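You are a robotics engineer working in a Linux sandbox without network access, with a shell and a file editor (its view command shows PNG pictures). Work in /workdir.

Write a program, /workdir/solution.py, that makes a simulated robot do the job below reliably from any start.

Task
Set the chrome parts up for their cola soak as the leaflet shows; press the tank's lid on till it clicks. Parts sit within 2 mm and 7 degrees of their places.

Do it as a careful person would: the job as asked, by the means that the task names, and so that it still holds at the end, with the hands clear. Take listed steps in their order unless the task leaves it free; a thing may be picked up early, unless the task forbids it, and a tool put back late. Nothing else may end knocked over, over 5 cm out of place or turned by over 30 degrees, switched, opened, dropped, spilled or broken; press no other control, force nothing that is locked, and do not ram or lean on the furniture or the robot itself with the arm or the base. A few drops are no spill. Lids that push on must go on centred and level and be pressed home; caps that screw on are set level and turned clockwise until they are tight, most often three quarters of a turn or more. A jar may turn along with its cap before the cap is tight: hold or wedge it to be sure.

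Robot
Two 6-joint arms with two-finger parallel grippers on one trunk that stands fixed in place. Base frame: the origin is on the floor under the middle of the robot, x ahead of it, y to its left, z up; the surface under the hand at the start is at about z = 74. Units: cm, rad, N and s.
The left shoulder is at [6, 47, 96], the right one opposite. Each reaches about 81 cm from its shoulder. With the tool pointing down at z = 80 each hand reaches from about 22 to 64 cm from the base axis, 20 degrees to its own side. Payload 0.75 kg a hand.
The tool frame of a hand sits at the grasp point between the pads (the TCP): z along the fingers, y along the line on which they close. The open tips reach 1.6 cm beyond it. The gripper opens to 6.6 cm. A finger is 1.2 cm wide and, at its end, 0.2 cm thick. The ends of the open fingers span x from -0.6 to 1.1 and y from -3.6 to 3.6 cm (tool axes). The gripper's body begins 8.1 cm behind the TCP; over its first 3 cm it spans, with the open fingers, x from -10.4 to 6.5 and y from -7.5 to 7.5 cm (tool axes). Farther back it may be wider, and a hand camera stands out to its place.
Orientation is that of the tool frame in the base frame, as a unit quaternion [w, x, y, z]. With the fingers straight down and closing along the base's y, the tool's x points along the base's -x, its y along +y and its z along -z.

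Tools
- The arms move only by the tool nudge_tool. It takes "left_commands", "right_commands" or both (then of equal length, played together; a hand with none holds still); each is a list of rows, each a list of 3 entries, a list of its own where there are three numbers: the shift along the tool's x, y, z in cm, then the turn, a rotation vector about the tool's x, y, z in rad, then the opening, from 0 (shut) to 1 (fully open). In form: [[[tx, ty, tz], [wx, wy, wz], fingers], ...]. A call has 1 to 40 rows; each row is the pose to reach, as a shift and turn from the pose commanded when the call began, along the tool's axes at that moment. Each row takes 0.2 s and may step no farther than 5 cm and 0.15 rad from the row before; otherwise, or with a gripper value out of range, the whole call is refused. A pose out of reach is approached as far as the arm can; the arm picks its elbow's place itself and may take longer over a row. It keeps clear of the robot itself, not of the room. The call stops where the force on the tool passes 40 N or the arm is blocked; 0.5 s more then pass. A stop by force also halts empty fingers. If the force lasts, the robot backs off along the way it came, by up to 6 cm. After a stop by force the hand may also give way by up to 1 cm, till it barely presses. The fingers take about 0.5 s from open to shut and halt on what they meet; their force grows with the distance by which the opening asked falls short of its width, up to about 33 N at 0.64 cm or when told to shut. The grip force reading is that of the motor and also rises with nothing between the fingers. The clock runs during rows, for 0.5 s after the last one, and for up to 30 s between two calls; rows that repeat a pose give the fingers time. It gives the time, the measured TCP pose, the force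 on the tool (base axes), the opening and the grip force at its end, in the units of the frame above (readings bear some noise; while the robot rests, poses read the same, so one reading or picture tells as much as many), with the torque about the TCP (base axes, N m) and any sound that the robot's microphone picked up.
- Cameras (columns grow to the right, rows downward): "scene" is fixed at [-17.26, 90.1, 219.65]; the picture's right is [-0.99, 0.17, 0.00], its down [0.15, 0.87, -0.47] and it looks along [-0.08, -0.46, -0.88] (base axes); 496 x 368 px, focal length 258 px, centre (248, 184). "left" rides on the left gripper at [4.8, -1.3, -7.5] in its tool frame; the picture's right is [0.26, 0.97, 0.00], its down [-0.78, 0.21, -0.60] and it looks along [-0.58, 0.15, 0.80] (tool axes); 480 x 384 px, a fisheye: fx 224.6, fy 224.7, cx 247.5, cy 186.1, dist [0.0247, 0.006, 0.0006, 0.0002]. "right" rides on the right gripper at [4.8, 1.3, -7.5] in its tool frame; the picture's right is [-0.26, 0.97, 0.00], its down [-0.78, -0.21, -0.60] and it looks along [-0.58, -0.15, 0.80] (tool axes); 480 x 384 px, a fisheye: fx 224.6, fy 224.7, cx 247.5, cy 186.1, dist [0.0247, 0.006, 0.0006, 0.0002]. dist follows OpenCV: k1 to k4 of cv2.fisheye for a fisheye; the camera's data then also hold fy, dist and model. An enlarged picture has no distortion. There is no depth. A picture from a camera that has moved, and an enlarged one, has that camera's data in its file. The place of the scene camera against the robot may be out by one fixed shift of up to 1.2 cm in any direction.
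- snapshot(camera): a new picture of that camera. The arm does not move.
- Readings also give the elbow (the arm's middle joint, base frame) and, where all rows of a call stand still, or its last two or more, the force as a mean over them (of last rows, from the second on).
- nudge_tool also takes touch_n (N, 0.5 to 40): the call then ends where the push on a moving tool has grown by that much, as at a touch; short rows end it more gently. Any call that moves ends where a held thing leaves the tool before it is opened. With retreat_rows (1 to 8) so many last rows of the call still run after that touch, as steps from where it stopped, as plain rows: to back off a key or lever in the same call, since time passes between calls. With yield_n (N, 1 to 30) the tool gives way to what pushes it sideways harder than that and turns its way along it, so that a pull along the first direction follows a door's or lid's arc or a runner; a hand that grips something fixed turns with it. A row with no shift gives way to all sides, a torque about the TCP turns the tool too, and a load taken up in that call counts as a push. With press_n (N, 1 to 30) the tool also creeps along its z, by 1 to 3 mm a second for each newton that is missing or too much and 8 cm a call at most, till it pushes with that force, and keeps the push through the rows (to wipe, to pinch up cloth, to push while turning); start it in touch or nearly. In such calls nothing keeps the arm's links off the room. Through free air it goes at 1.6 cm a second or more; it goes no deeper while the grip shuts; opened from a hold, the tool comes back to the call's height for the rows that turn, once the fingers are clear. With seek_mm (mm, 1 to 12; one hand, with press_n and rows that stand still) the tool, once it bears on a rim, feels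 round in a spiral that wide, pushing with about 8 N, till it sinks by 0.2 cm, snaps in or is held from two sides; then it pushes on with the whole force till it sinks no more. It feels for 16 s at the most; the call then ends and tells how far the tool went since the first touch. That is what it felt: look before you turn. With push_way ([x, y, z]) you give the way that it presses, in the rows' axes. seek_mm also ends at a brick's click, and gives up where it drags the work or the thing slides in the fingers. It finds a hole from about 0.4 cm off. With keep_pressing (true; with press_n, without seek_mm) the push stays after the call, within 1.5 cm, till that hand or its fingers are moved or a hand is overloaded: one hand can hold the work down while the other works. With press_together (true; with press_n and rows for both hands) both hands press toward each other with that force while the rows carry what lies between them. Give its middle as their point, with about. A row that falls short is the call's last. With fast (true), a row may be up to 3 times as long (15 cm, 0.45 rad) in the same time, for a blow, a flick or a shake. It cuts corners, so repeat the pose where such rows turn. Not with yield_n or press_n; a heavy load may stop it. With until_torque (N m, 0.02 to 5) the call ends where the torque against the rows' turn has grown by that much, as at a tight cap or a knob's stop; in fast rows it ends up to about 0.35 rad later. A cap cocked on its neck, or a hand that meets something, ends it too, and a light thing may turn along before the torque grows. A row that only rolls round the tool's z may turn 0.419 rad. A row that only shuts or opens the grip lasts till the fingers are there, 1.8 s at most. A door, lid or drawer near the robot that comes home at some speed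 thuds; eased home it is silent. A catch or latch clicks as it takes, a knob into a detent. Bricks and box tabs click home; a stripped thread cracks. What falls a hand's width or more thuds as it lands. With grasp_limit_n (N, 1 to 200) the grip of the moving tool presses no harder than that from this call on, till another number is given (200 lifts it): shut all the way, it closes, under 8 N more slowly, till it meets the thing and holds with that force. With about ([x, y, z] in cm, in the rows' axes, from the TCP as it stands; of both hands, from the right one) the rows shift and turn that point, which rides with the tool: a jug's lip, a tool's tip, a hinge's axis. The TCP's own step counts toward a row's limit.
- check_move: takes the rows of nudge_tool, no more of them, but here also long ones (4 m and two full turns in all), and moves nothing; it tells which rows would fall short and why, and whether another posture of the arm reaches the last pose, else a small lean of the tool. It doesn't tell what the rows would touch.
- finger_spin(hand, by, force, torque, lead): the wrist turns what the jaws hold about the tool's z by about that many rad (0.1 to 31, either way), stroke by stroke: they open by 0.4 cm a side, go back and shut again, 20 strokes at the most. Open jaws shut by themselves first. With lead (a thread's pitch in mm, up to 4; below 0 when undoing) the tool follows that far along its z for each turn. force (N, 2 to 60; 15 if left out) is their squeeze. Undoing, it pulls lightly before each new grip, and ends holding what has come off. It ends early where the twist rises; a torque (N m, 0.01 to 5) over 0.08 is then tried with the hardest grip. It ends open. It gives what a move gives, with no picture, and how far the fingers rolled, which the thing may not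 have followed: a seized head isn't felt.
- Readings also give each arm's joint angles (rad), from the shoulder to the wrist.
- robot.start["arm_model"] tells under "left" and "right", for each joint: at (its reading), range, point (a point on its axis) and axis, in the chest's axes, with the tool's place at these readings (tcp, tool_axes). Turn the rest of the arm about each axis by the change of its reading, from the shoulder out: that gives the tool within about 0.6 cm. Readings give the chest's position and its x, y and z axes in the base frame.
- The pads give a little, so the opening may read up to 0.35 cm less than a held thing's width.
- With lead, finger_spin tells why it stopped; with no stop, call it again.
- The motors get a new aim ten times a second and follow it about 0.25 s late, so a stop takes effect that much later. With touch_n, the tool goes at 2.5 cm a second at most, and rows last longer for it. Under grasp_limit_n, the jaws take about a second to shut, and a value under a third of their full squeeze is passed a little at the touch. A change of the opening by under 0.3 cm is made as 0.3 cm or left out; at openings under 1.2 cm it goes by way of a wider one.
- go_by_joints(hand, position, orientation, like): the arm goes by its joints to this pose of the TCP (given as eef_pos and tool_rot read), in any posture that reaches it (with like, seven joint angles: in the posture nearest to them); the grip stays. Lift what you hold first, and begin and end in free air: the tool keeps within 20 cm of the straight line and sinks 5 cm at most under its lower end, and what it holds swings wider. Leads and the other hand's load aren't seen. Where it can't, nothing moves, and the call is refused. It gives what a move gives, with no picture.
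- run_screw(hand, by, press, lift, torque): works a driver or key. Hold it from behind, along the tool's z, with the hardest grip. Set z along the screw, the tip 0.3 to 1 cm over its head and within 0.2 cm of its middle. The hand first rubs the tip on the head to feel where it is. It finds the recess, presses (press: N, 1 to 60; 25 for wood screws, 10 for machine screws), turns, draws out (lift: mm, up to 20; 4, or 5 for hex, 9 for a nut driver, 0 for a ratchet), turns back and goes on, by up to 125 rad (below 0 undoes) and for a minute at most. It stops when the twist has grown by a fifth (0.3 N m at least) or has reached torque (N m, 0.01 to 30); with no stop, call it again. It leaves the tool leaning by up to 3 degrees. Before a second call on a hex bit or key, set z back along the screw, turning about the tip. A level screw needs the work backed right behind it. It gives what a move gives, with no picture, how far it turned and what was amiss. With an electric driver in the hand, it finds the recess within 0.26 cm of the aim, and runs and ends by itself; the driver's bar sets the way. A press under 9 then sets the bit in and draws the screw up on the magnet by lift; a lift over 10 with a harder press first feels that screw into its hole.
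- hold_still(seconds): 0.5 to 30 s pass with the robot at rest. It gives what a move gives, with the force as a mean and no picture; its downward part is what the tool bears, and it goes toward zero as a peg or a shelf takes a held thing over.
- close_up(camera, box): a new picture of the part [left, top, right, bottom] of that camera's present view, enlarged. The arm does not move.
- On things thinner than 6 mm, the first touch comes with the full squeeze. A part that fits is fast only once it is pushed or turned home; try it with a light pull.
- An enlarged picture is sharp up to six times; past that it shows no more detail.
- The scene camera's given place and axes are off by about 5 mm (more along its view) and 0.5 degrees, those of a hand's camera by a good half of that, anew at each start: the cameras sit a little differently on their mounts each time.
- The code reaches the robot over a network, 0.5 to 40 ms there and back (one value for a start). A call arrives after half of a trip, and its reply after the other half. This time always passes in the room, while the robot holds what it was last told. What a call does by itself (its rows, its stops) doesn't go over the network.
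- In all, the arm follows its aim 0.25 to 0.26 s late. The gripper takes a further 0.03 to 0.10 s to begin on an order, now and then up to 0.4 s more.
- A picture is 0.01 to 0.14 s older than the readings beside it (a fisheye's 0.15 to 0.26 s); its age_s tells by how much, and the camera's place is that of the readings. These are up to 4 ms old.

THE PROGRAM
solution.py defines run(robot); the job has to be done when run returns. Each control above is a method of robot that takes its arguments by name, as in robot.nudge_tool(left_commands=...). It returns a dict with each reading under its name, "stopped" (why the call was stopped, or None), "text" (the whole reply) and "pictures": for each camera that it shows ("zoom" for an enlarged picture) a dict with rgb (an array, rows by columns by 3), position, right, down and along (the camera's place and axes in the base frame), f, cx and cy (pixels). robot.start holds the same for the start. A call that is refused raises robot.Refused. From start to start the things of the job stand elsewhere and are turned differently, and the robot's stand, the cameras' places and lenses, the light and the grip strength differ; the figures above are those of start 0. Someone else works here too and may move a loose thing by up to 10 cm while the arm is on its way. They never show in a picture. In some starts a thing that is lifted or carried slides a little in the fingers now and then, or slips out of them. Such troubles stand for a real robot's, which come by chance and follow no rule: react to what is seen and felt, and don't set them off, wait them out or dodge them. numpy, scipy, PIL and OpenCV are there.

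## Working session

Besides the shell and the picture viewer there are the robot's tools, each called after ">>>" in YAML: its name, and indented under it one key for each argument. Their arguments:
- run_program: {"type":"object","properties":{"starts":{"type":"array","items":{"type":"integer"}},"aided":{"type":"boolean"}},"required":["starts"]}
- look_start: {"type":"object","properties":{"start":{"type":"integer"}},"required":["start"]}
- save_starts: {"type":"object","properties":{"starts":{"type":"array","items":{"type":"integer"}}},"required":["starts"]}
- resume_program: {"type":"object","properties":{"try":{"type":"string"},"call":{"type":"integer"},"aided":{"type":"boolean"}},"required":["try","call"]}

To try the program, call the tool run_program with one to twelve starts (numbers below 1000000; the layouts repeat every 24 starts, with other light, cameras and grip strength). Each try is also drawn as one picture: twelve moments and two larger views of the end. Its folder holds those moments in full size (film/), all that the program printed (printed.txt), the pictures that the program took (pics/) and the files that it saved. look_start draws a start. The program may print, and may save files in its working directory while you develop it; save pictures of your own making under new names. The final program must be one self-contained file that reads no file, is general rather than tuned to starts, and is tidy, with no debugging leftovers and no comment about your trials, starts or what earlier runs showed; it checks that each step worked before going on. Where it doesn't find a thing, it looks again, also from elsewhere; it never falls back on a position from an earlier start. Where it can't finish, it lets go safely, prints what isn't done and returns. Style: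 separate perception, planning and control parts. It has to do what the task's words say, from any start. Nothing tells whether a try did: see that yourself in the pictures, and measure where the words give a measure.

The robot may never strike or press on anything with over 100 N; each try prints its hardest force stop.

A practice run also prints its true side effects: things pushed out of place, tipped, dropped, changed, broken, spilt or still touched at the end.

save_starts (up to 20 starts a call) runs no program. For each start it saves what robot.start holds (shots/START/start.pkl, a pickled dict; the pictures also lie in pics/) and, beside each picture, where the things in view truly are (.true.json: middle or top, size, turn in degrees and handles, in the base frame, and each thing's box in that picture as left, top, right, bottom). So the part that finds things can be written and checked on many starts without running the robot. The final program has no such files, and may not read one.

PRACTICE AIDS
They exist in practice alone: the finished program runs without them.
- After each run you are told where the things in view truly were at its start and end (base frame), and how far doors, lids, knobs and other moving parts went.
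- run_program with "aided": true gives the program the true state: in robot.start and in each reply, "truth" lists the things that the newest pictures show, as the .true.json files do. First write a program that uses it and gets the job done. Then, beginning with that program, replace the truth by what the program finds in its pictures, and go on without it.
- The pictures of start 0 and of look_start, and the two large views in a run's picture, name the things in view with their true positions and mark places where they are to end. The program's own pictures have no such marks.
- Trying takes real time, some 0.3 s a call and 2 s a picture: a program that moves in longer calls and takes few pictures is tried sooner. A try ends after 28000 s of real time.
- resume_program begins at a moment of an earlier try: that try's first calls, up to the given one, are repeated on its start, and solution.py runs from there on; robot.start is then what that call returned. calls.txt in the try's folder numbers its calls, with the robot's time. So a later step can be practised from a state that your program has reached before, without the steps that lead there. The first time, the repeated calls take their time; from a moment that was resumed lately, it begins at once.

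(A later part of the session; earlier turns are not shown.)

```bash
cd /workdir && cat src/80_hands.py src/90_job.py
```

```text
# ======================================================================================
# Control: picking, carrying and fitting
# ======================================================================================

HOOK = 0.55  # how far the lid's low corner hangs over the tank's rim when its neighbours touch


def tool_for(thing, T, height=0.0):
    """The tool's pose that puts the held thing so high over T."""
    return raised(T, height) @ inv(thing.local)


def weights_for(thing):
    """How much each error of a held thing's pose counts: three shifts and three turns."""
    radius = thing.kind.body.radius
    return np.array([1, 1, 0.4, 4, 4, 0.8 * radius * bool(thing.kind.period) + 0.5])


class Hands:
    """The skills of the two arms, each checked by the cameras and the readings."""

    def __init__(self, arms, eyes, room):
        self.arms, self.eyes, self.room = arms, eyes, room

    def travel(self, arm, goal):
        for other in self.arms:
            if other is not arm:
                other.park()
        vias = self.room.route(arm, goal)
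        stopped = arm.line(vias[0]) if vias[0][2, 3] > arm.T[2, 3] + 0.5 else None
        stopped = stopped or arm.follow([arm.cal.joints(via) for via in vias[1:]])
        if stopped:
            raise Trouble(f'the {arm.side} arm was stopped on its way: {stopped}')
        arm.line(goal)

    def look_at(self, thing):
        """A view of a thing from above, by the arm that has the better one."""
        _, arm, tool = viewpoint(self.arms, thing)
        self.travel(arm, tool)
        return arm, self.eyes.view(arm)

    def check_grip(self, arm, thing):
        if abs(arm.opening - thing.width + 0.1) > min(0.55, 0.5 * thing.width + 0.1):
            raise Trouble(f'the fingers stand at {arm.opening:.1f} cm and do not hold the {thing.kind.name}', thing)

    def close_on(self, arm, thing, grip, way):
        """Brings the fingers round a thing from the given side and shuts them."""
        tool = thing.T @ grip.T
        arm.grip(approach_gap(grip))
        arm.line(shifted(tool, 2.8 * way))
        arm.settle(shifted(tool, 2.8 * way), 0.25, 2)
        arm.settle(tool, 0.14, 4, np.array([1, 1, 0.8, 2, 2, 3]))
        if np.linalg.norm(arm.T[:3, 3] - tool[:3, 3]) > 0.45:
            raise Trouble(f'the fingers did not get round the {thing.kind.name}')
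        arm.relax()
        arm.grip(0)
        thing.width = grip.width
        self.check_grip(arm, thing)
        thing.ride(arm)
        thing.seat, thing.local = None, shifted(thing.local, -Y * apply(thing.local @ grip.T, PINCH)[1])

    def withdraw(self, arm, gap, way=UP):
        """Opens the fingers that far and draws the hand away."""
        arm.relax()
        arm.grip(np.clip(gap, 1.3, FULL_OPENING))
        tool = arm.T
        arm.close_in(shifted(tool, 2.0 * way), np.array([1, 1, 0.4, 2, 2, 3]))
        arm.line(shifted(tool, (HOVER + 1.5) * way))
        arm.grip(FULL_OPENING)

    def release(self, arm, thing, host=None):
        """Lets a thing go, with the fingers as wide as there is room for."""
        thing.ride(host)
        gaps = [gap for gap in thing.width + np.array([0.8, 1.2, 1.6])
                if self.room.gaps(hand_parts(arm.T, gap)[:2], [thing]).min() > 0.25]
        self.withdraw(arm, max(gaps, default=thing.width + RELEASE))

    def pick(self, plan):
        arm, thing = plan.arm, plan.thing
        if plan.offer:
            return self.hand_over(plan)
        thing.T = plan.poses[0]
        self.travel(arm, raised(thing.T @ plan.grip.T, HOVER))
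        self.eyes.standing(arm, self.eyes.view(arm), thing)
        self.close_on(arm, thing, plan.grip, UP)

    def hand_over(self, plan):
        giver, taker, thing = plan.offer.arm, plan.arm, plan.thing
        self.pick(plan.offer)
        self.travel(giver, tool_for(thing, plan.poses[0]))
        self.regard(giver, thing)
        tool = thing.T @ plan.grip.T
        taker.swing(tool @ pose(-13 * UP))
        taker.line(tool @ pose(-HOVER * UP))
        self.eyes.offered(taker, self.eyes.view(taker), thing)
        self.close_on(taker, thing, plan.grip, -tool[:3, 2])
        self.withdraw(giver, plan.offer.grip.width + 2 * RELEASE, -giver.T[:3, 2])
        giver.park()
        self.regard(taker, thing)

    def regard(self, arm, thing, host=None):
        """Looks how a thing sits in the fingers, and where its host is."""
        self.check_grip(arm, thing)
        view = self.eyes.view(arm)
        self.eyes.held(arm, view, thing)
        if thing.kind is lid_kind and host:
            self.eyes.through_lid(arm, view)
        elif host:
            self.eyes.standing(arm, view, host, 0.15)

    def best_goal(self, arm, thing, goals, extra=0.0):
        """Of some poses for the held thing, the one that suits its present grip best."""
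        plan = cheapest(Access(self.room, arm, thing, goals, False, [Grip(inv(thing.local), thing.width)], extra))
        if plan is None:
            raise Trouble(f'the {thing.kind.name} cannot be set down as it is held')
        return plan.poses[0]

    def let_down(self, arm, thing, goal):
        """Lowers the held thing till the ground bears it, and lets it go."""
        weights = weights_for(thing) * [0.5, 0.5, 1, 1, 1, 0.3]
        arm.settle(tool_for(thing, goal, 0.5), 0.1, 3, weights)
        arm.sink(tool_for(thing, goal), weights, force=3)
        self.release(arm, thing)
        thing.T = pose(np.r_[thing.T[:2, 3], goal[2, 3]], goal[:3, :3])

    def move(self, plan):
        """Takes a thing to another place on the ground."""
        arm, thing, goal = plan.arm, plan.thing, plan.poses[1]
        self.pick(plan)
        self.travel(arm, tool_for(thing, goal, 1.5))
        self.regard(arm, thing)
        self.let_down(arm, thing, goal)
        self.eyes.standing(arm, self.eyes.view(arm), thing)

    def put_away(self, arm, thing):
        """Sets what a hand still holds down at the nearest free place that its grip allows."""
        self.check_grip(arm, thing)
        places, costs = free_places(self.room, thing, thing.kind.rest_at(thing.T))
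        goal = self.best_goal(arm, thing, (places[:, None] @ thing.kind.turns).reshape(-1, 4, 4),
                              np.repeat(costs, len(thing.kind.turns)))
        self.travel(arm, tool_for(thing, goal, 1.5))
        self.let_down(arm, thing, goal)

    def drag(self, tank, station):
        plan = best_of(cheapest(Access(self.room, arm, tank, [tank.T], True),
                                Access(self.room, arm, tank, [station], False)) for arm in self.arms)
        if plan is None:
            raise Trouble('the tank is out of reach')
        arm = plan.arm
        self.pick(plan)
        arm.line(raised(arm.T, 0.4))
        arm.line(tool_for(tank, station, 0.4), 0.8)
        arm.line(tool_for(tank, station))
        self.release(arm, tank)
        tank.T = levelled(tank.T, BOARD_Z)
        self.eyes.standing(*self.look_at(tank), tank, 0.5)

    def lower(self, arm, tool, weights):
        """Goes straight down through free air in exact steps."""
        drop = arm.T[2, 3] - tool[2, 3]
        for height in np.linspace(drop, 0, int(abs(drop) / 2.2) + 2)[1:]:
            arm.close_in(raised(tool, height), weights)

    def bring_over(self, arm, thing, seat):
        """Brings the held thing to just over its seat; returns its goal in the host's frame."""
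        host = self.room.one(seat.host_kind)
        goal = inv(host.T) @ self.best_goal(arm, thing, seat.poses(host.T))
        if np.linalg.norm(thing.T[:3, 3] - (host.T @ goal)[:3, 3]) > 0.6:
            hover = max(seat.depth + 2.5, BOARD_Z + TANK_TOP + 1.3 - (host.T @ goal)[2, 3])
            self.travel(arm, tool_for(thing, host.T @ goal, hover))
            self.regard(arm, thing, None if thing.kind is rack_kind else host)
            arm.settle(tool_for(thing, host.T @ goal, hover), 0.2, 2, weights_for(thing))
            self.lower(arm, tool_for(thing, host.T @ goal, seat.depth + 1), weights_for(thing))
        return goal

    def enter(self, arm, thing, host, goal, depth):
        """Lines the held thing up over a goal on its host and lets it down as far as it goes."""
        weights = weights_for(thing)
        arm.settle(tool_for(thing, host.T @ goal, depth + 0.45), 0.1, 4, weights)
        self.regard(arm, thing, host)
        arm.settle(tool_for(thing, host.T @ goal, depth + 0.35), 0.06, 4, weights)
        arm.sink(tool_for(thing, host.T @ goal), weights)

    def insert(self, arm, thing, seat, offset=(0, 0, 0)):
        """Lets the held thing into its seat; where it lands on an edge, it is tried a little to each side."""
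        host, goal = self.room.one(seat.host_kind), shifted(self.bring_over(arm, thing, seat), offset)
        for x, y in 0.07 * np.array([(0, 0), (0, 0), (0, 1), (0, -1), (1, 0), (-1, 0), (0, 0)]):
            self.enter(arm, thing, host, shifted(goal, (x, y, 0)), seat.depth)
            self.regard(arm, thing, host)
            if difference(thing.T, host.T @ goal)[2] < 0.25:
                return
        raise Trouble(f'the {thing.kind.name} does not go into its place')

    def close_lid(self, arm, lid, seat):
        """The lid fits closely. So one corner is hung over the tank and drawn home; then the lid is levelled."""
        tank, goal, weights = self.room.one(tank_kind), self.bring_over(arm, lid, seat), weights_for(lid)
        arm.heard = ''
        for corner in np.array([(1, 1, 0), (-1, -1, 0), (1, -1, 0), (-1, 1, 0)]):
            leaning = moved(goal, np.r_[0.2 * corner, np.cross(UP, corner * HOOK / [16.4, 12.4, 1])])
            self.enter(arm, lid, tank, leaning, seat.depth + HOOK)
            for drawn in (0.12, 0.24, 0.33, 0.33):
                tool = tool_for(lid, tank.T @ shifted(leaning, -drawn * corner))
                arm.close_in(raised(tool, arm.T[2, 3] - tool[2, 3] - 0.05), weights, 2.5)
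            level = tank.T @ goal
            level[:2, 3] = lid.T[:2, 3]
            arm.sink(tool_for(lid, level), weights)
            self.regard(arm, lid, tank)
            if difference(lid.T, tank.T @ goal)[2] < 0.5:
                return self.press_home(arm, lid)
        raise Trouble('the lid does not go over the tank')

    def press_home(self, arm, lid):
        """Presses the held lid down, harder and harder, till it clicks."""
        tool = arm.T
        for push in range(6, 40, 4):
            arm.close_in(raised(tool, arm.T[2, 3] - tool[2, 3]), weights_for(lid), push)
            if 'click' in arm.heard or 'snap' in arm.heard:
                return
        raise Trouble('the lid did not click')


# ======================================================================================
# The job
# ======================================================================================

KINDS = [rack_kind, lid_kind, funnel_kind, tank_kind, stand_kind, rim_kind, rim_kind, grille_kind, bumper_kind]


class Job:
    """Works through the leaflet's steps; after a trouble it takes stock anew and goes on from there."""

    def __init__(self, robot):
        self.arms = [Arm(robot, side) for side in ('left', 'right')]
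        self.room = Room()
        self.eyes = Eyes(robot, self.arms, self.room)
        self.hands = Hands(self.arms, self.eyes, self.room)
        self.station = None
        self.stuck = []
        self.sure = self.load_checked = False

    def open_seats(self):
        return [seat for seat in SEATS if all(thing.seat is not seat for thing in self.room.things)]

    def missing(self):
        kinds = list(KINDS)
        for thing in self.room.things:
            kinds.remove(thing.kind)
        return kinds

    def confirmed(self, thing):
        """Whether a close look bears out a newly found thing."""
        try:
            self.eyes.standing(*self.hands.look_at(thing), thing, 0.35)
        except Trouble:
            self.room.forget(thing)
        return thing in self.room.things

    def take_stock(self):
        room, views, refuted = self.room, self.eyes.survey(), []
        self.eyes.recheck(views)
        for attempt in range(5):
            if set(self.missing()) <= {stand_kind}:
                break
            if attempt in (2, 4):
                views += self.eyes.survey()
            found = detect(views, room.board, self.missing(), room.things, refuted)
            room.things += found
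            refuted += [thing for thing in found if thing.kind.colour == 'grey' and not self.confirmed(thing)]
        tank, funnel = room.one(tank_kind), room.one(funnel_kind)
        if tank is None:
            raise Trouble('the tank is not to be seen')
        if tank.T[0, 1] < 0 and not room.load(tank):
            tank.T = tank.T @ pose(rotation=rot_z(np.pi))
        if not room.one(stand_kind) and funnel and funnel.loose and tilt_of(funnel.T) < 0.3:
            room.things.append(Thing(stand_kind, levelled(funnel.T, room.board.ground(*funnel.T[:2, 3]))))
            funnel.carrier, funnel.local, funnel.seat = room.things[-1], STAND_SEAT.local, STAND_SEAT
        self.sure, self.load_checked = True, False

    def aside(self, thing, station):
        """A plan that moves a thing out of the way: upright if that can be done, else as it lies."""
        for rest in (np.eye(3), thing.kind.rest_at(thing.T)):
            if plan := direct_plan(self.room, self.arms, thing, *parking_places(self.room, self.arms, thing, station, rest)):
                return plan

    def bring_tank(self):
        """Moves one thing out of the tank's way, or, when the way is free, draws the tank to its station."""
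        tank = self.room.one(tank_kind)
        station, blocking = plan_station(self.room, self.arms, self.stuck)
        if not np.allclose(station, tank.T):
            while blocking:
                plan = best_of(self.aside(thing, station) for thing in blocking)
                if plan is None:
                    self.stuck += blocking
                    return
                self.hands.move(plan)
                blocking.remove(plan.thing)
            self.hands.drag(tank, station)
        self.station, self.stuck = tank.T, []

    def make_room(self, things):
        """Moves whatever stands next to things that no hand can get at."""
        room, tank = self.room, self.room.one(tank_kind)
        near = [(gap_between(thing.kind.body, thing.T, other.kind.body, other.T), other) for thing in things
                for other in room.things if other is not thing and other.loose and other.kind.grips]
        for gap, other in sorted(near, key=lambda pair: pair[0]):
            if gap < 4 and other is tank:
                self.station, self.stuck = None, list(things)
                return
            if gap < 4 and (plan := self.aside(other, tank.T)):
                return self.hands.move(plan)
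        raise Trouble(f'no hand can bring the {things[0].kind.name} to its place')

    def advance(self, seat):
        """Seats a part, or first moves it or its neighbours so that this can be done."""
        room, arms = self.room, self.arms
        things = [thing for thing in room.things if thing.kind is seat.kind and thing.loose]
        if not things:
            raise Trouble(f'the {seat.kind.name} is not to be seen')
        for planner in (direct_plan, handover_plan):
            plan = best_of(planner(room, arms, thing, seat.poses(room.one(seat.host_kind).T)) for thing in things)
            detour = None if plan and plan.cost < 3 else best_of(
                planner(room, arms, thing, *parking_places(room, arms, thing, room.one(tank_kind).T)) for thing in things)
            if detour and not (plan and plan.cost < detour.cost + DETOUR):
                return self.hands.move(detour)
            if plan:
                self.hands.pick(plan)
                return self.seat_held(plan.arm, plan.thing, seat)
        self.make_room(things)

    def seat_held(self, arm, thing, seat, offset=(0, 0, 0)):
        host = self.room.one(seat.host_kind)
        if thing.kind is lid_kind:
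            self.hands.close_lid(arm, thing, seat)
        else:
            self.hands.insert(arm, thing, seat, offset)
        self.hands.release(arm, thing, host)
        thing.seat = seat
        thing.local = min(seat.local @ thing.kind.turns, key=lambda T: np.linalg.norm(difference(T, thing.local)))
        view = self.eyes.view(arm)
        if thing.kind is lid_kind:
            self.eyes.through_lid(arm, view)
        else:
            self.eyes.standing(arm, view, host, 0.15)
        self.eyes.standing(arm, view, thing, 0.15)

    def check_load(self):
        """Looks from above at the rack and its parts; the rack has play in the tank, so it is centred anew."""
        tank, rack = self.room.one(tank_kind), self.room.one(rack_kind)
        offset = np.zeros(3)
        for attempt, allowed in enumerate((0.09, 0.09, 0.1, 0.11, 0.13, 0.15)):
            arm, view = self.hands.look_at(tank)
            for thing in [tank, rack] + self.room.load(rack):
                self.eyes.standing(arm, view, thing, 0.15)
            if np.linalg.norm(rack.local[:2, 3]) < allowed and abs(yaw_of(rack.local)) < 2.5 * DEG:
                self.load_checked = True
                return
            plan = direct_plan(self.room, self.arms, rack, SEATS[0].poses(tank.T))
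            if plan is None:
                break
            offset[:2] -= 0.6 * rack.local[:2, 3] * (attempt > 0)
            self.hands.pick(plan)
            self.seat_held(plan.arm, rack, SEATS[0], offset.clip(-0.15, 0.15))
        raise Trouble('the rack does not sit in the middle of the tank')

    def next_step(self):
        seat = self.open_seats()[0]
        if not self.sure:
            self.take_stock()
        elif self.station is None or np.linalg.norm(difference(self.room.one(tank_kind).T, self.station)) > 2.5:
            self.bring_tank()
        elif seat.kind is lid_kind and not self.load_checked:
            self.check_load()
        else:
            self.advance(seat)

    def let_go(self, lost):
        """Frees the hands after a trouble and forgets what is not where it was."""
        for arm in self.arms:
            for thing in [thing for thing in self.room.things if thing.carrier is arm]:
                try:
                    if thing.kind is tank_kind:
                        self.hands.release(arm, thing)
                    elif thing.kind is rack_kind and self.room.load(thing):
                        self.hands.release(arm, thing, self.room.one(tank_kind))
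                        thing.seat = SEATS[0]
                    else:
                        self.hands.put_away(arm, thing)
                except Trouble:
                    self.room.forget(thing)
            if arm.gap < FULL_OPENING:
                self.hands.withdraw(arm, arm.opening + RELEASE)
        if lost and not self.room.load(lost):
            self.room.forget(lost)

    def run(self):
        troubles = 0
        for _ in range(80):
            if not self.open_seats() or troubles == 7:
                break
            try:
                self.next_step()
            except Trouble as trouble:
                print('Trouble:', trouble)
                troubles, self.sure = troubles + 1, False
                self.let_go(trouble.lost)
        for arm in self.arms:
            arm.park()
        for seat in self.open_seats():
            print('Not done:', seat.name)


def run(robot):
    Job(robot).run()
```

```bash
cd /workdir && cat src/10_geometry.py src/20_shapes.py src/35_fit.py src/45_detect.py src/60_room.py
```

```text
"""Sets chrome parts up for a cola soak: rack into the tank, rims, grille and bumper onto the
rack, lid pressed on, funnel into the lid.

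Lengths are in cm and angles in rad. Poses are 4 x 4 matrices in the world frame, which is tied to
the grid printed on the project board and lies close to the robot's base frame.
"""
import itertools

import cv2
import numpy as np
from scipy import ndimage
from scipy.optimize import linprog
from scipy.spatial import ConvexHull
from scipy.spatial.transform import Rotation

# ======================================================================================
# Geometry
# ======================================================================================

UP = np.array([0.0, 0.0, 1.0])
DEG = np.pi / 180


def rot_x(a):
    c, s = np.cos(a), np.sin(a)
    return np.array([[1, 0, 0], [0, c, -s], [0, s, c]])


def rot_y(a):
    c, s = np.cos(a), np.sin(a)
    return np.array([[c, 0, s], [0, 1, 0], [-s, 0, c]])


def rot_z(a):
    c, s = np.cos(a), np.sin(a)
    return np.array([[c, -s, 0], [s, c, 0], [0, 0, 1]])


def rot_exp(vector):
    return cv2.Rodrigues(np.asarray(vector, float))[0]


def rot_log(matrix):
    return Rotation.from_matrix(matrix).as_rotvec()


def pose(position=(0, 0, 0), rotation=None):
    T = np.eye(4)
    T[:3, 3] = position
    if rotation is not None:
        T[:3, :3] = rotation
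    return T


def inv(T):
    return pose(-T[:3, :3].T @ T[:3, 3], T[:3, :3].T)


def apply(T, points):
    return np.asarray(points, float) @ T[:3, :3].T + T[:3, 3]


def shifted(T, shift):
    """One pose, or many, shifted in world axes."""
    return T + pose(shift) - np.eye(4)


def raised(T, height):
    return shifted(T, height * UP)


def moved(T, step):
    """T shifted by step[:3] and turned about its own origin by step[3:], both in world axes."""
    return pose(T[:3, 3] + step[:3], rot_exp(step[3:]) @ T[:3, :3])


def difference(A, B):
    """The step for which moved(B, step) is A."""
    return np.r_[A[:3, 3] - B[:3, 3], rot_log(A[:3, :3] @ B[:3, :3].T)]


def levelled(T, z):
    return pose((T[0, 3], T[1, 3], z), rot_z(yaw_of(T)))


def unit(v):
    return v / (np.linalg.norm(v, axis=-1, keepdims=True) + 1e-12)


def wrap(a, period=2 * np.pi):
    return (a + period / 2) % period - period / 2


def yaw_of(T):
    return np.arctan2(T[1, 0], T[0, 0])


def tilt_of(T):
    return np.arccos(np.clip(T[2, 2], -1, 1))


class Trouble(Exception):
    """A step did not work out; the text says what was seen or felt. lost is a thing that is not where it was."""

    def __init__(self, text, lost=None):
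        super().__init__(text)
        self.lost = lost


# ======================================================================================
# The shapes of the things. Each frame has its origin under the middle and x along the length.
# ======================================================================================

BOARD_Z = 74.6
TABLE_Z = 74.0
BOARD_WIDTH = 72.0
GRID_PITCH = 2.0
FULL_OPENING = 6.6


def outline(half_x, half_y, radius, z, at=(0, 0)):
    """The corners of a level rectangle with rounded corners."""
    steps = 0 if radius == 0 else 3 if radius < 0.55 else 5 if radius < 1.2 else 8
    corners = []
    for k, (sx, sy) in enumerate(((1, 1), (-1, 1), (-1, -1), (1, -1))):
        for a in (k + np.linspace(0, 1, steps + 1)) * np.pi / 2:
            corners.append([at[0] + sx * (half_x - radius) + radius * np.cos(a),
                            at[1] + sy * (half_y - radius) + radius * np.sin(a), z])
    return np.array(corners)


def circle(radius, z, at=(0, 0)):
    return outline(radius, radius, radius, z, at)


def block(half_x, half_y, radius, low, high, at=(0, 0)):
    return np.vstack([outline(half_x, half_y, radius, z, at) for z in (low, high)])


def turned(*profile, at=(0, 0)):
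    return np.vstack([circle(radius, z, at) for radius, z in profile])


def mirrored(points, *axes):
    points = np.array(points, float)
    for axis in axes:
        points = np.vstack([points, points * np.where(np.arange(3) == axis, -1, 1)])
    return points


class Shape:
    """Convex solids and lines drawn on them, as points along all edges that a picture may show.

    Each line is a closed loop of points with the normal of the face that it lies on, or None."""

    def __init__(self, solids, lines=(), spacing=0.3, contrast=0.15):
        self.contrast = contrast
        self.planes, edges, faces, rng = [], [], [np.zeros((0, 6))], np.random.default_rng(0)
        for corners in solids:
            hull = ConvexHull(corners)
            normals = hull.equations[:, :3]
            self.planes.append(np.unique(hull.equations.round(5), axis=0))
            a, b, c = corners[hull.simplices.T]
            areas = np.linalg.norm(np.cross(b - a, c - a), axis=1)
            facets = rng.choice(len(areas), 150, p=areas / areas.sum())
            mixes = rng.dirichlet((2, 2, 2), (150, 1))
            faces.append(np.c_[(mixes @ corners[hull.simplices[facets]])[:, 0], normals[facets]])
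            for a, neighbours in enumerate(hull.neighbors):
                for k, b in enumerate(neighbours):
                    if a < b and normals[a] @ normals[b] < 0.9999:
                        ends = corners[np.delete(hull.simplices[a], k)]
                        edges.append((*ends, normals[a], normals[b], normals[a] @ normals[b] < 0.8))
        for loop, normal in lines:
            sides = (UP, -UP) if normal is None else (normal, normal)
            edges += [(a, b, *sides, True) for a, b in zip(loop, np.roll(loop, -1, 0))][:1 if len(loop) == 2 else None]
        rows = []
        for a, b, first, second, sharp in edges:
            length = np.linalg.norm(b - a)
            count = max(1, round(length / spacing))
            rows += [np.r_[a + (b - a) * (k + 0.5) / count, unit(b - a), first, second, sharp, length / count]
                     for k in range(count) if length > 1e-3]
        rows = np.array(rows)
        self.points, self.tangents, self.first, self.second = np.split(rows[:, :12], 4, 1)
        self.sharp, self.lengths = rows[:, 12] > 0, rows[:, 13]
        self.face_points, self.face_normals = np.split(np.vstack(faces), 2, 1)
        self.corners = np.vstack(list(solids) + [loop for loop, _ in lines])
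        self.probes = np.vstack([self.points] + [corners.mean(0) for corners in solids])
        self.middle = (self.corners.max(0) + self.corners.min(0)) / 2
        self.radius = np.linalg.norm(self.corners - self.middle, axis=1).max()

    def hides(self, points, eye, margin=-0.03):
        """Which points lie behind the solids as seen from the eye, all in the shape's frame."""
        hidden = np.zeros(len(points), bool)
        for planes in self.planes:
            start = points @ planes[:, :3].T + planes[:, 3] - margin
            slope = (eye - points) @ planes[:, :3].T
            t = -start / np.where(abs(slope) < 1e-9, 1e-9, slope)
            hidden |= np.where(slope < -1e-9, t, 0).max(1) < np.where(slope < -1e-9, 1, t).min(1).clip(None, 1)
        return hidden

    def distance(self, points):
        """A lower bound of each point's distance from the solids; below zero inside them."""
        return np.min([(points @ planes[:, :3].T + planes[:, 3]).max(1) for planes in self.planes], 0)

    def visible(self, eye):
        """Indices of the points on creases and silhouettes that the eye sees."""
        first, second = (((eye - self.points) * normal).sum(1) > 0 for normal in (self.first, self.second))
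        index = np.nonzero((first != second) | (first & self.sharp))[0]
        return index[~self.hides(self.points[index], eye)]


PLATE_TOP, SLOT_TOP, PEG_TOP = 0.4, 1.03, 1.8
SLOT_DEPTH, SPOUT = SLOT_TOP - PLATE_TOP, 1.8
TANK_FLOOR, TANK_TOP, LID_SEAT, NECK_TOP = 0.5, 6.2, 5.4, 2.8
PEGS = [(-4.7, 0), (4.7, 0)]
GRILLE_SLOT, BUMPER_SLOT = (0, 3.6), (0, -3.6)

RACK = Shape([block(7.5, 5.5, 0.75, 0, PLATE_TOP),
              mirrored([(1.2, 0.5, PLATE_TOP), (1.2, 0.5, 4.1), (1.05, 0.5, 4.45), (0.7, 0.5, 4.6)], 0, 1),
              block(4.14, 0.95, 0, PLATE_TOP, SLOT_TOP, GRILLE_SLOT),
              block(5.94, 1.04, 0, PLATE_TOP, SLOT_TOP, BUMPER_SLOT)]
             + [turned((0.3, PLATE_TOP), (0.3, 1.6), (0.19, PEG_TOP), at=peg) for peg in PEGS],
             [(outline(3.88, 0.68, 0, SLOT_TOP, GRILLE_SLOT), UP), (outline(5.68, 0.78, 0, SLOT_TOP, BUMPER_SLOT), UP)]
             + [(outline(0.2, 0.7, 0, PLATE_TOP, (x, y)), UP) for x in (-6.6, -2.4, 2.4, 6.6) for y in (-1.7, 1.7)])
RIM = Shape([turned((1.8, 0), (1.8, 1.8))], [(circle(radius, 1.8), UP) for radius in (1.615, 0.33)])
GRILLE = Shape([block(3.77, 0.58, 0, 0, 2.94)])
BUMPER = Shape([mirrored([(5.57, 0.69, 0), (5.57, 0.69, 1.34), (5.57, 0.41, 1.93)], 0, 1)]
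               + [np.vstack([outline(0.4 - inset, 0.69 - inset, 0.26 - inset, z, (x, 0))
                             for inset, z in ((0, 1.2), (0, 2.37), (0.08, 2.6), (0.22, 2.7))]) for x in (-2.69, 2.69)])
LID = Shape([block(8.55, 6.55, 0.45, 0, 1.12), turned((1.5, 1.12), (1.5, 2.78))],
            [(outline(7.42, 5.42, 0, 1.12), UP), (circle(0.78, 2.78), UP)], spacing=0.4)
LID_FRAME = Shape([block(8.55, 0.56, 0, 0, 1.12, (0, y)) for y in (-5.99, 5.99)] + [turned((1.5, 1.12), (1.5, 2.78))]
                  + [block(0.56, 6.55, 0, 0, 1.12, (x, 0)) for x in (-7.99, 7.99)])
FUNNEL = Shape([turned((0.97, 2.1), (2.7, 4.0), (2.7, 5.1)), turned((0.97, 1.7), (0.97, 2.1)),
                turned((0.49, 0), (0.65, 1.7))], [(circle(2.54, 5.1), UP)])
STAND = Shape([turned((2.4, 0), (2.4, 2.0))], [(circle(0.75, 2.0), UP)])
TANK = Shape([], [(outline(8.18, 6.18, 0.8, 6.18), None), (outline(7.86, 5.86, 0.55, 6.18), None)],
             spacing=0.4, contrast=0.06)
TANK_WALLS = Shape([block(8.2, 0.16, 0, 0, TANK_TOP, (0, y)) for y in (-6.03, 6.03)]
                   + [block(0.16, 6.2, 0, 0, TANK_TOP, (x, 0)) for x in (-8.03, 8.03)])

# The hand, in the tool frame. A finger's frame is shifted outward by half of the opening.
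FINGERTIP = np.array([(-0.2, 0, 1.6), (0.8, 0, 1.6), (-0.2, 0.03, 1.6), (0.8, 0.03, 1.6),
                      (-1.87, 0.48, -3), (2.14, 0.48, -3), (-1.87, 1.61, -3), (1.88, 1.61, -3)])
OPEN_TIPS = Shape([(FINGERTIP + [0, 3.35, 0]) * [1, side, 1] for side in (1, -1)], contrast=0.3)
FINGER = Shape([np.vstack([FINGERTIP, [(x, 1.9, -3) for x in (-1.87, 1.88)], [(0.3, 0.15, 1.6)]]),
                np.vstack([block(2.0, 0.7, 0, -3, -3, (0.1, 1.2)), block(2.9, 1.0, 0, -8, -4.8, (0.05, 1.7))])],
               spacing=0.5)
WRIST = Shape([block(2.3, 7.5, 0, -10, -7.5), block(4.2, 2.4, 0, -13.5, -9, (-6.4, 0)),
               block(2.2, 2.7, 0, -10, -7.1, (4.5, 0)), block(3.6, 3.6, 0, -23, -10)], spacing=1.5)


def hand_parts(tool, gap):
    """The hand's shapes with their poses; the second finger is the mirror image of the first."""
    return [(FINGER, tool @ pose((0, side * gap / 2, 0), np.diag([1, side, 1]))) for side in (1, -1)] + [(WRIST, tool)]


def resting(shape, rotation):
    """The pose in which a shape, turned so, stands on z = 0 with its middle over the origin."""
    return pose(-np.r_[(rotation @ shape.middle)[:2], (shape.corners @ rotation[2]).min()], rotation)


def gap_between(first, A, second, B):
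    """About how far two shapes at the poses A and B are apart; below zero where they overlap."""
    apart = np.linalg.norm(apply(A, first.middle) - apply(B, second.middle)) - first.radius - second.radius
    if apart > 3:
        return apart
    return min(second.distance(apply(inv(B) @ A, first.probes)).min(),
               first.distance(apply(inv(A) @ B, second.probes)).min())


# ======================================================================================
# Perception: fitting a shape to the edges in pictures
# ======================================================================================

def edge_features(view):
    """Brightness and two colour differences on a log scale, slightly blurred."""
    if view.features is None:
        r, g, b = np.moveaxis(np.log(view.rgb.astype(np.float32) + 14), 2, 0)
        view.features = cv2.GaussianBlur(np.dstack([(r + g + b) * 0.3, r - g, (b - g) * 0.7]), (0, 0), 0.8)
    return view.features


def sample(image, uv):
    uv = uv.astype(np.float32)
    flat = uv.reshape(len(uv), -1, 2)
    values = cv2.remap(image, flat[..., 0], flat[..., 1], cv2.INTER_LINEAR, borderMode=cv2.BORDER_REPLICATE)
    return values.reshape(uv.shape[:-1] + image.shape[2:])


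def in_sight(view, points, blockers=()):
    """Which world points are in the picture and behind neither the fingers nor the blockers."""
    local = apply(inv(view.T), points)
    uv = view.pixels(local)
    seen = ((uv > 3) & (uv < np.array(view.rgb.shape[1::-1]) - 4)).all(1) & (unit(local)[:, 2] > 0.5)
    for shape, T, margin in view.blockers + list(blockers):
        back = inv(T)
        seen[seen] = ~shape.hides(apply(back, points[seen]), apply(back, view.T[:3, 3]), margin)
    return seen


class Edges:
    """The picture edges that lie near a shape's visible edge points, as distances in cm across them."""

    PEAKS = 5

    def __init__(self, shape, T, views, spread, blockers):
        parts = [self._gather(shape, T, view, spread, blockers) for view in views]
        parts = [part for part in parts if part is not None]
        if not parts:
            raise Trouble('out of sight')
        self.J, self.offsets, self.strengths, self.lengths, self.grain, self.index = map(np.concatenate, zip(*parts))
        self.weights = self.lengths / 1.5

    def _gather(self, shape, T, view, spread, blockers):
        index = shape.visible(apply(inv(T), view.T[:3, 3]))
        index = index[in_sight(view, apply(T, shape.points[index]), blockers)]
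        if len(index) < 5:
            return None
        points, tangents = apply(T, shape.points[index]), shape.tangents[index] @ T[:3, :3].T
        across = np.cross(tangents, unit(points - view.T[:3, 3]))
        shortening = np.linalg.norm(across, axis=1)
        across = unit(across)
        J = np.hstack([across, np.cross(points - T[:3, 3], across)])
        uv = view.project(points)
        along = unit(view.project(points + 0.01 * tangents) - uv)
        normal = along[:, ::-1] * [1, -1]
        scale = ((view.project(points + 0.01 * across) - uv) * normal).sum(1) / 0.01
        normal, scale = normal * np.sign(scale)[:, None], abs(scale) + 1e-3
        reach = 2.8 * np.sqrt(((J @ spread) ** 2).sum(1)) * scale + 0.1 * scale + 2.5
        steps = np.arange(-np.ceil(min(reach.max(), 70)) - 2, np.ceil(min(reach.max(), 70)) + 2.1, 0.5)
        sideways = np.array([-1, 0, 1])[:, None] * np.clip(0.1 * scale, 1.2, 4)[:, None, None]
        spots = uv[:, None, None] + steps[:, None, None] * normal[:, None, None] + (sideways * along[:, None])[:, None]
        strips = sample(edge_features(view), spots)
        profile = strips.mean(2)
        rise = np.linalg.norm(profile[:, 4:] - profile[:, :-4], axis=2)
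        slant = np.linalg.norm(strips[:, 2:-2, 2] - strips[:, 2:-2, 0], axis=2)
        before, here, after = rise[:, :-2], rise[:, 1:-1], rise[:, 2:]
        where = steps[3:-3] + 0.25 * (before - after) / np.minimum(before - 2 * here + after, -1e-6)
        clean = np.maximum(here - 0.4 * slant[:, 1:-1], 0) * sample(view.heed, spots[:, 3:-3, 1])
        peak = (here > before) & (here >= after) & (abs(steps[3:-3]) < reach[:, None])
        strength = peak * clean ** 2 / (clean ** 2 + shape.contrast ** 2)
        best = np.argsort(-strength * np.exp(-(steps[3:-3] / reach[:, None]) ** 2), 1)[:, :self.PEAKS]
        return (J, np.take_along_axis(where, best, 1) / scale[:, None], np.take_along_axis(strength, best, 1),
                shape.lengths[index] * shortening, np.hypot(0.025, 0.45 / scale), index)

    def support(self, steps, blur):
        """For each step of the pose: how well each picture edge lies on its edge point."""
        miss = self.offsets - (steps @ self.J.T)[..., None]
        return self.strengths * np.exp(-0.5 * miss ** 2 / (self.grain ** 2 + blur ** 2)[:, None])

    def score(self, steps, blur):
        return self.support(steps, blur).max(-1) @ self.weights

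    def climb(self, z, spread, pull, blurs):
        """Improves a step, spread @ z, against a unit normal prior on z about pull."""
        A = self.J @ spread
        for blur in blurs:
            share = self.support(spread @ z, blur)
            share /= share.sum(1, keepdims=True) + 0.25
            weight = self.weights / (self.grain ** 2 + blur ** 2)
            info = A.T @ (A * (weight * share.sum(1))[:, None]) + np.eye(len(z))
            z = np.linalg.solve(info, A.T @ (weight * (share * self.offsets).sum(1)) + pull)
        return z, info


def spread_of(R, shifts, turns, about=(0, 0, 0)):
    """A pose's uncertainty as columns of steps: along and about the axes R, turning about an offset point."""
    S = np.kron(np.eye(2), R) * np.r_[np.broadcast_to(shifts, 3), np.broadcast_to(turns, 3) * DEG]
    S[:3] -= np.cross(S[3:].T, about).T
    return S


class Fit:
    """A fitted pose, the share of its visible edges that the pictures confirm, and its uncertainty."""

    def __init__(self, T, quality, seen, spread):
        self.T, self.quality, self.seen, self.spread = T, quality, seen, spread


def fit_shape(shape, guess, views, spread, blockers=(), starts=4):
    """The pose near the guess at which the shape's edges lie best on those of the pictures."""
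    rng = np.random.default_rng(0)
    edges = Edges(shape, guess, views, spread, blockers)
    size = np.sqrt(((edges.J @ spread) ** 2).sum(1).mean())
    tries = np.vstack([np.zeros(6), rng.normal(size=(400, 6)) * rng.uniform(0.5, 1.4, (400, 1))])
    scores = np.concatenate([edges.score(part @ spread.T, 0.25 * size) for part in np.array_split(tries, 8)])
    blurs = size * np.array([0.3, 0.25, 0.2, 0.15, 0.12, 0.09, 0.06, 0.04])
    climbed = [edges.climb(z, spread, np.zeros(6), blurs)[0] for z in tries[np.r_[0, np.argsort(-scores)[:4 * starts]]]]
    climbed.sort(key=lambda z: 0.25 * z @ z - edges.score(spread @ z, 0.02))
    distinct = []
    for z in climbed:
        if len(distinct) < starts and all(abs(edges.J @ spread @ (z - other)).max() > 0.08 for other in distinct):
            distinct.append(z)
    results = []
    for z in distinct:
        for blurs in ((0.08, 0.06, 0.05, 0.04, 0.03), (0.03, 0.02, 0.01, 0, 0)):
            edges = Edges(shape, moved(guess, spread @ z), views, spread * 0.02 / size, blockers)
            change, info = edges.climb(np.zeros(6), spread, -z, blurs)
            z = z + change
        quality = edges.score(spread @ change, 0.02) / edges.weights.sum()
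        fit = Fit(moved(guess, spread @ z), quality, edges.lengths.sum(), spread @ np.linalg.cholesky(np.linalg.inv(info)))
        results.append((quality - 0.25 * z @ z / max(edges.weights.sum(), 8), fit))
    return max(results, key=lambda result: result[0])[1]


def ground_spread(board, kind, T, shift, turn):
    """How far a thing on the ground may be from T; across the board's edge its tilt is unsure as well."""
    rise, tilt = (0.15, min(6, 15 / kind.body.radius)) if board.astride(kind.body, T) else (0.03, 0.4)
    tilt = tilt if T[2, 2] > 0.9 else max(tilt, 4)
    return spread_of(np.eye(3), (shift, shift, rise), (tilt, tilt, turn), T[:3, :3] @ kind.body.middle)


def clearest_views(views, shape, T, count):
    """The views that show most of a shape at a pose."""
    points = apply(T, shape.points[::4])
    return sorted(views, key=lambda view: -in_sight(view, points).mean()
                  / np.linalg.norm(view.T[:3, 3] - points.mean(0)))[:count]


def chrome_share(views, shape, T):
    """How much of a shape's top is without colour in the views, as chrome is that mirrors the ceiling."""
    facing = shape.face_normals @ T[2, :3]
    points = apply(T, shape.face_points[facing > facing.max() - 0.15])
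    colours = np.vstack([sample(view.rgb, view.project(points)[:, None])[in_sight(view, points), 0] for view in views])
    return colour_masks(colours)['grey'].sum() / max(len(colours), 1)


def free_spots(overhead, board, things):
    """Which spots of the work area are not covered by the things."""
    free = (overhead.spots[..., 0] < board.near + 30).astype(np.uint8)
    for thing in things:
        cells = (apply(thing.T, thing.kind.body.corners)[:, 1::-1] - overhead.spots[0, 0, 1::-1]) / Overhead.CELL
        cv2.fillConvexPoly(free, cv2.convexHull(np.round(cells).astype(np.int32)), 0)
    return free > 0


def fit_in_survey(views, board, kind, T):
    """Fits a thing that rests near T in the views that show it best."""
    views = clearest_views(views, kind.shape, T, 4)
    fit = fit_shape(kind.shape, T, views, ground_spread(board, kind, T, 0.2, 15 / kind.body.radius), starts=2)
    if kind.colour == 'grey':
        fit.quality *= min(1, chrome_share(views, kind.shape, fit.T) / 0.7)
    return fit


def candidates(overhead, board, kind, known, refuted):
    """Fitted poses at which a thing of a kind may lie clear of the known things, the best first."""
    free, fits = free_spots(overhead, board, known), []
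    refuted = [thing for thing in refuted if thing.kind is kind]
    for rest in kind.rests:
        for T in overhead.matches(kind, rest, free, len(refuted) + (5 if kind.colour == 'grey' else 2)):
            guesses = [board.rested(kind.body, T)]
            if board.astride(kind.body, T):
                guesses.append(raised(T, BOARD_Z - apply(T, kind.body.corners)[:, 2].min()))
            fit = max((fit_in_survey(overhead.views, board, kind, guess) for guess in guesses), key=lambda fit: fit.quality)
            fit.quality *= 1 if rest[2, 2] > 0 else 0.75
            tried = any(np.linalg.norm(apply(fit.T, kind.body.middle) - thing.middle) < 0.6
                        and abs(fit.T[2, 2] - thing.T[2, 2]) < 0.5 for thing in refuted)
            clear = all(gap_between(kind.body, fit.T, thing.kind.body, thing.T) > -0.2 for thing in known)
            if fit.quality > 0.15 and clear and not tried:
                fits.append(fit)
    return sorted(fits, key=lambda fit: -fit.quality)[:6]


def detect(views, board, kinds, known, refuted=()):
    """The things of these kinds that the views show. Chrome parts look alike, so they are shared out together."""
    overhead, things = Overhead(views, board), []
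    chrome = [kind for kind in kinds if kind.colour == 'grey']
    for kind in kinds:
        for fit in candidates(overhead, board, kind, known + things, refuted)[:1] if kind not in chrome else ():
            things.append(Thing(kind, fit.T))
    found = {kind: candidates(overhead, board, kind, known + things, refuted) for kind in set(chrome)}
    clash = {(a, b) for (first, a), (second, b)
             in itertools.product([(kind, fit) for kind in found for fit in found[kind]], repeat=2)
             if a is b or gap_between(first.body, a.T, second.body, b.T) < -0.2}
    choices = itertools.product(*(found[kind] + [None] for kind in chrome))
    best = max((fits for fits in choices if clash.isdisjoint(itertools.combinations(fits, 2))),
               key=lambda fits: sum(fit.quality for fit in fits if fit))
    return things + [Thing(kind, fit.T) for kind, fit in zip(chrome, best) if fit]


# ======================================================================================
# Planning: room to move
# ======================================================================================

CLUTTER_TOP = 83.0  # nothing on or beside the board is higher, save for the leaflet and the can behind it


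class Room:
    """The board and the things on and about it."""

    def __init__(self):
        self.board = None
        self.things = []

    def one(self, kind):
        return next((thing for thing in self.things if thing.kind is kind), None)

    def load(self, carrier):
        return [thing for thing in self.things if thing.rides(carrier)]

    def forget(self, thing):
        self.things = [other for other in self.things if other is not thing and not other.rides(thing)]

    def outside(self, points):
        """How far points keep from the leaflet, the robot's stand and what stands beside the board."""
        x, y, z = points.T
        beside = np.minimum(x - 20, np.minimum(self.board.left + 9 - y, y - self.board.right + 1))
        return np.minimum(self.board.near + 32.5 - x, np.maximum(beside, z - CLUTTER_TOP)).min()

    def above_ground(self, points):
        return (points[:, 2] - self.board.ground(points[:, 0], points[:, 1])).min()

    def gaps(self, parts, ignore=()):
        """The gap between some shapes and each of the things."""
        return np.array([min(gap_between(shape, T, thing.kind.body, thing.T) for shape, T in parts)
                         for thing in self.things if thing not in ignore] + [9.0])

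    def crowding(self, tool, gap, ignore=(), least=0.03):
        """What it costs to have a hand at a pose: 0 with room to spare, inf where it touches something."""
        parts = hand_parts(tool, gap)
        fingers, wrist = (np.vstack([apply(T, shape.corners) for shape, T in some]) for some in (parts[:2], parts[2:]))
        if self.above_ground(fingers) < 0.08 or self.above_ground(wrist) < 0.8 or self.outside(np.r_[fingers, wrist]) < 0:
            return np.inf
        gaps = np.minimum(self.gaps(parts[:2], ignore), self.gaps(parts[2:], ignore) - 0.4)
        return np.inf if gaps.min() < least else 3 * (np.maximum(0.5 - gaps, 0) ** 2 / 0.25).sum()

    def route(self, arm, goal):
        """Tool poses from over the arm's present pose to over the goal, only as high as the way calls for."""
        start, end = arm.q, arm.cal.joints(goal)
        count = int(max(np.linalg.norm(goal[:3, 3] - arm.T[:3, 3]), 20 * abs(end - start).max()) / 2.2) + 2
        load = self.load(arm)
        vias, heights = [], []
        for s in (1 - np.cos(np.linspace(0, np.pi, count + 1))) / 2:
            via = arm.cal.tool(start + (end - start) * s)
            via[2, 3] = arm.T[2, 3] + (goal[2, 3] - arm.T[2, 3]) * s
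            for _ in range(40):
                parts = hand_parts(via, arm.gap) + [(thing.kind.body, via @ inv(arm.T) @ thing.T) for thing in load]
                points = np.vstack([apply(T, shape.corners) for shape, T in parts])
                lack = 1.5 - min(self.above_ground(points), self.gaps(parts, load).min())
                lack = lack if load else max(lack, CLUTTER_TOP - points[:, 2].min())
                if lack < 0.01:
                    break
                via = raised(via, max(lack, 0.4))
            vias.append(via)
            heights.append(via[2, 3])
        heights = ndimage.maximum_filter1d(heights, 5)
        heights = np.minimum(np.maximum.accumulate(heights), np.maximum.accumulate(heights[::-1])[::-1])
        return [raised(via, height - via[2, 3]) for via, height in zip(vias, heights)]
```

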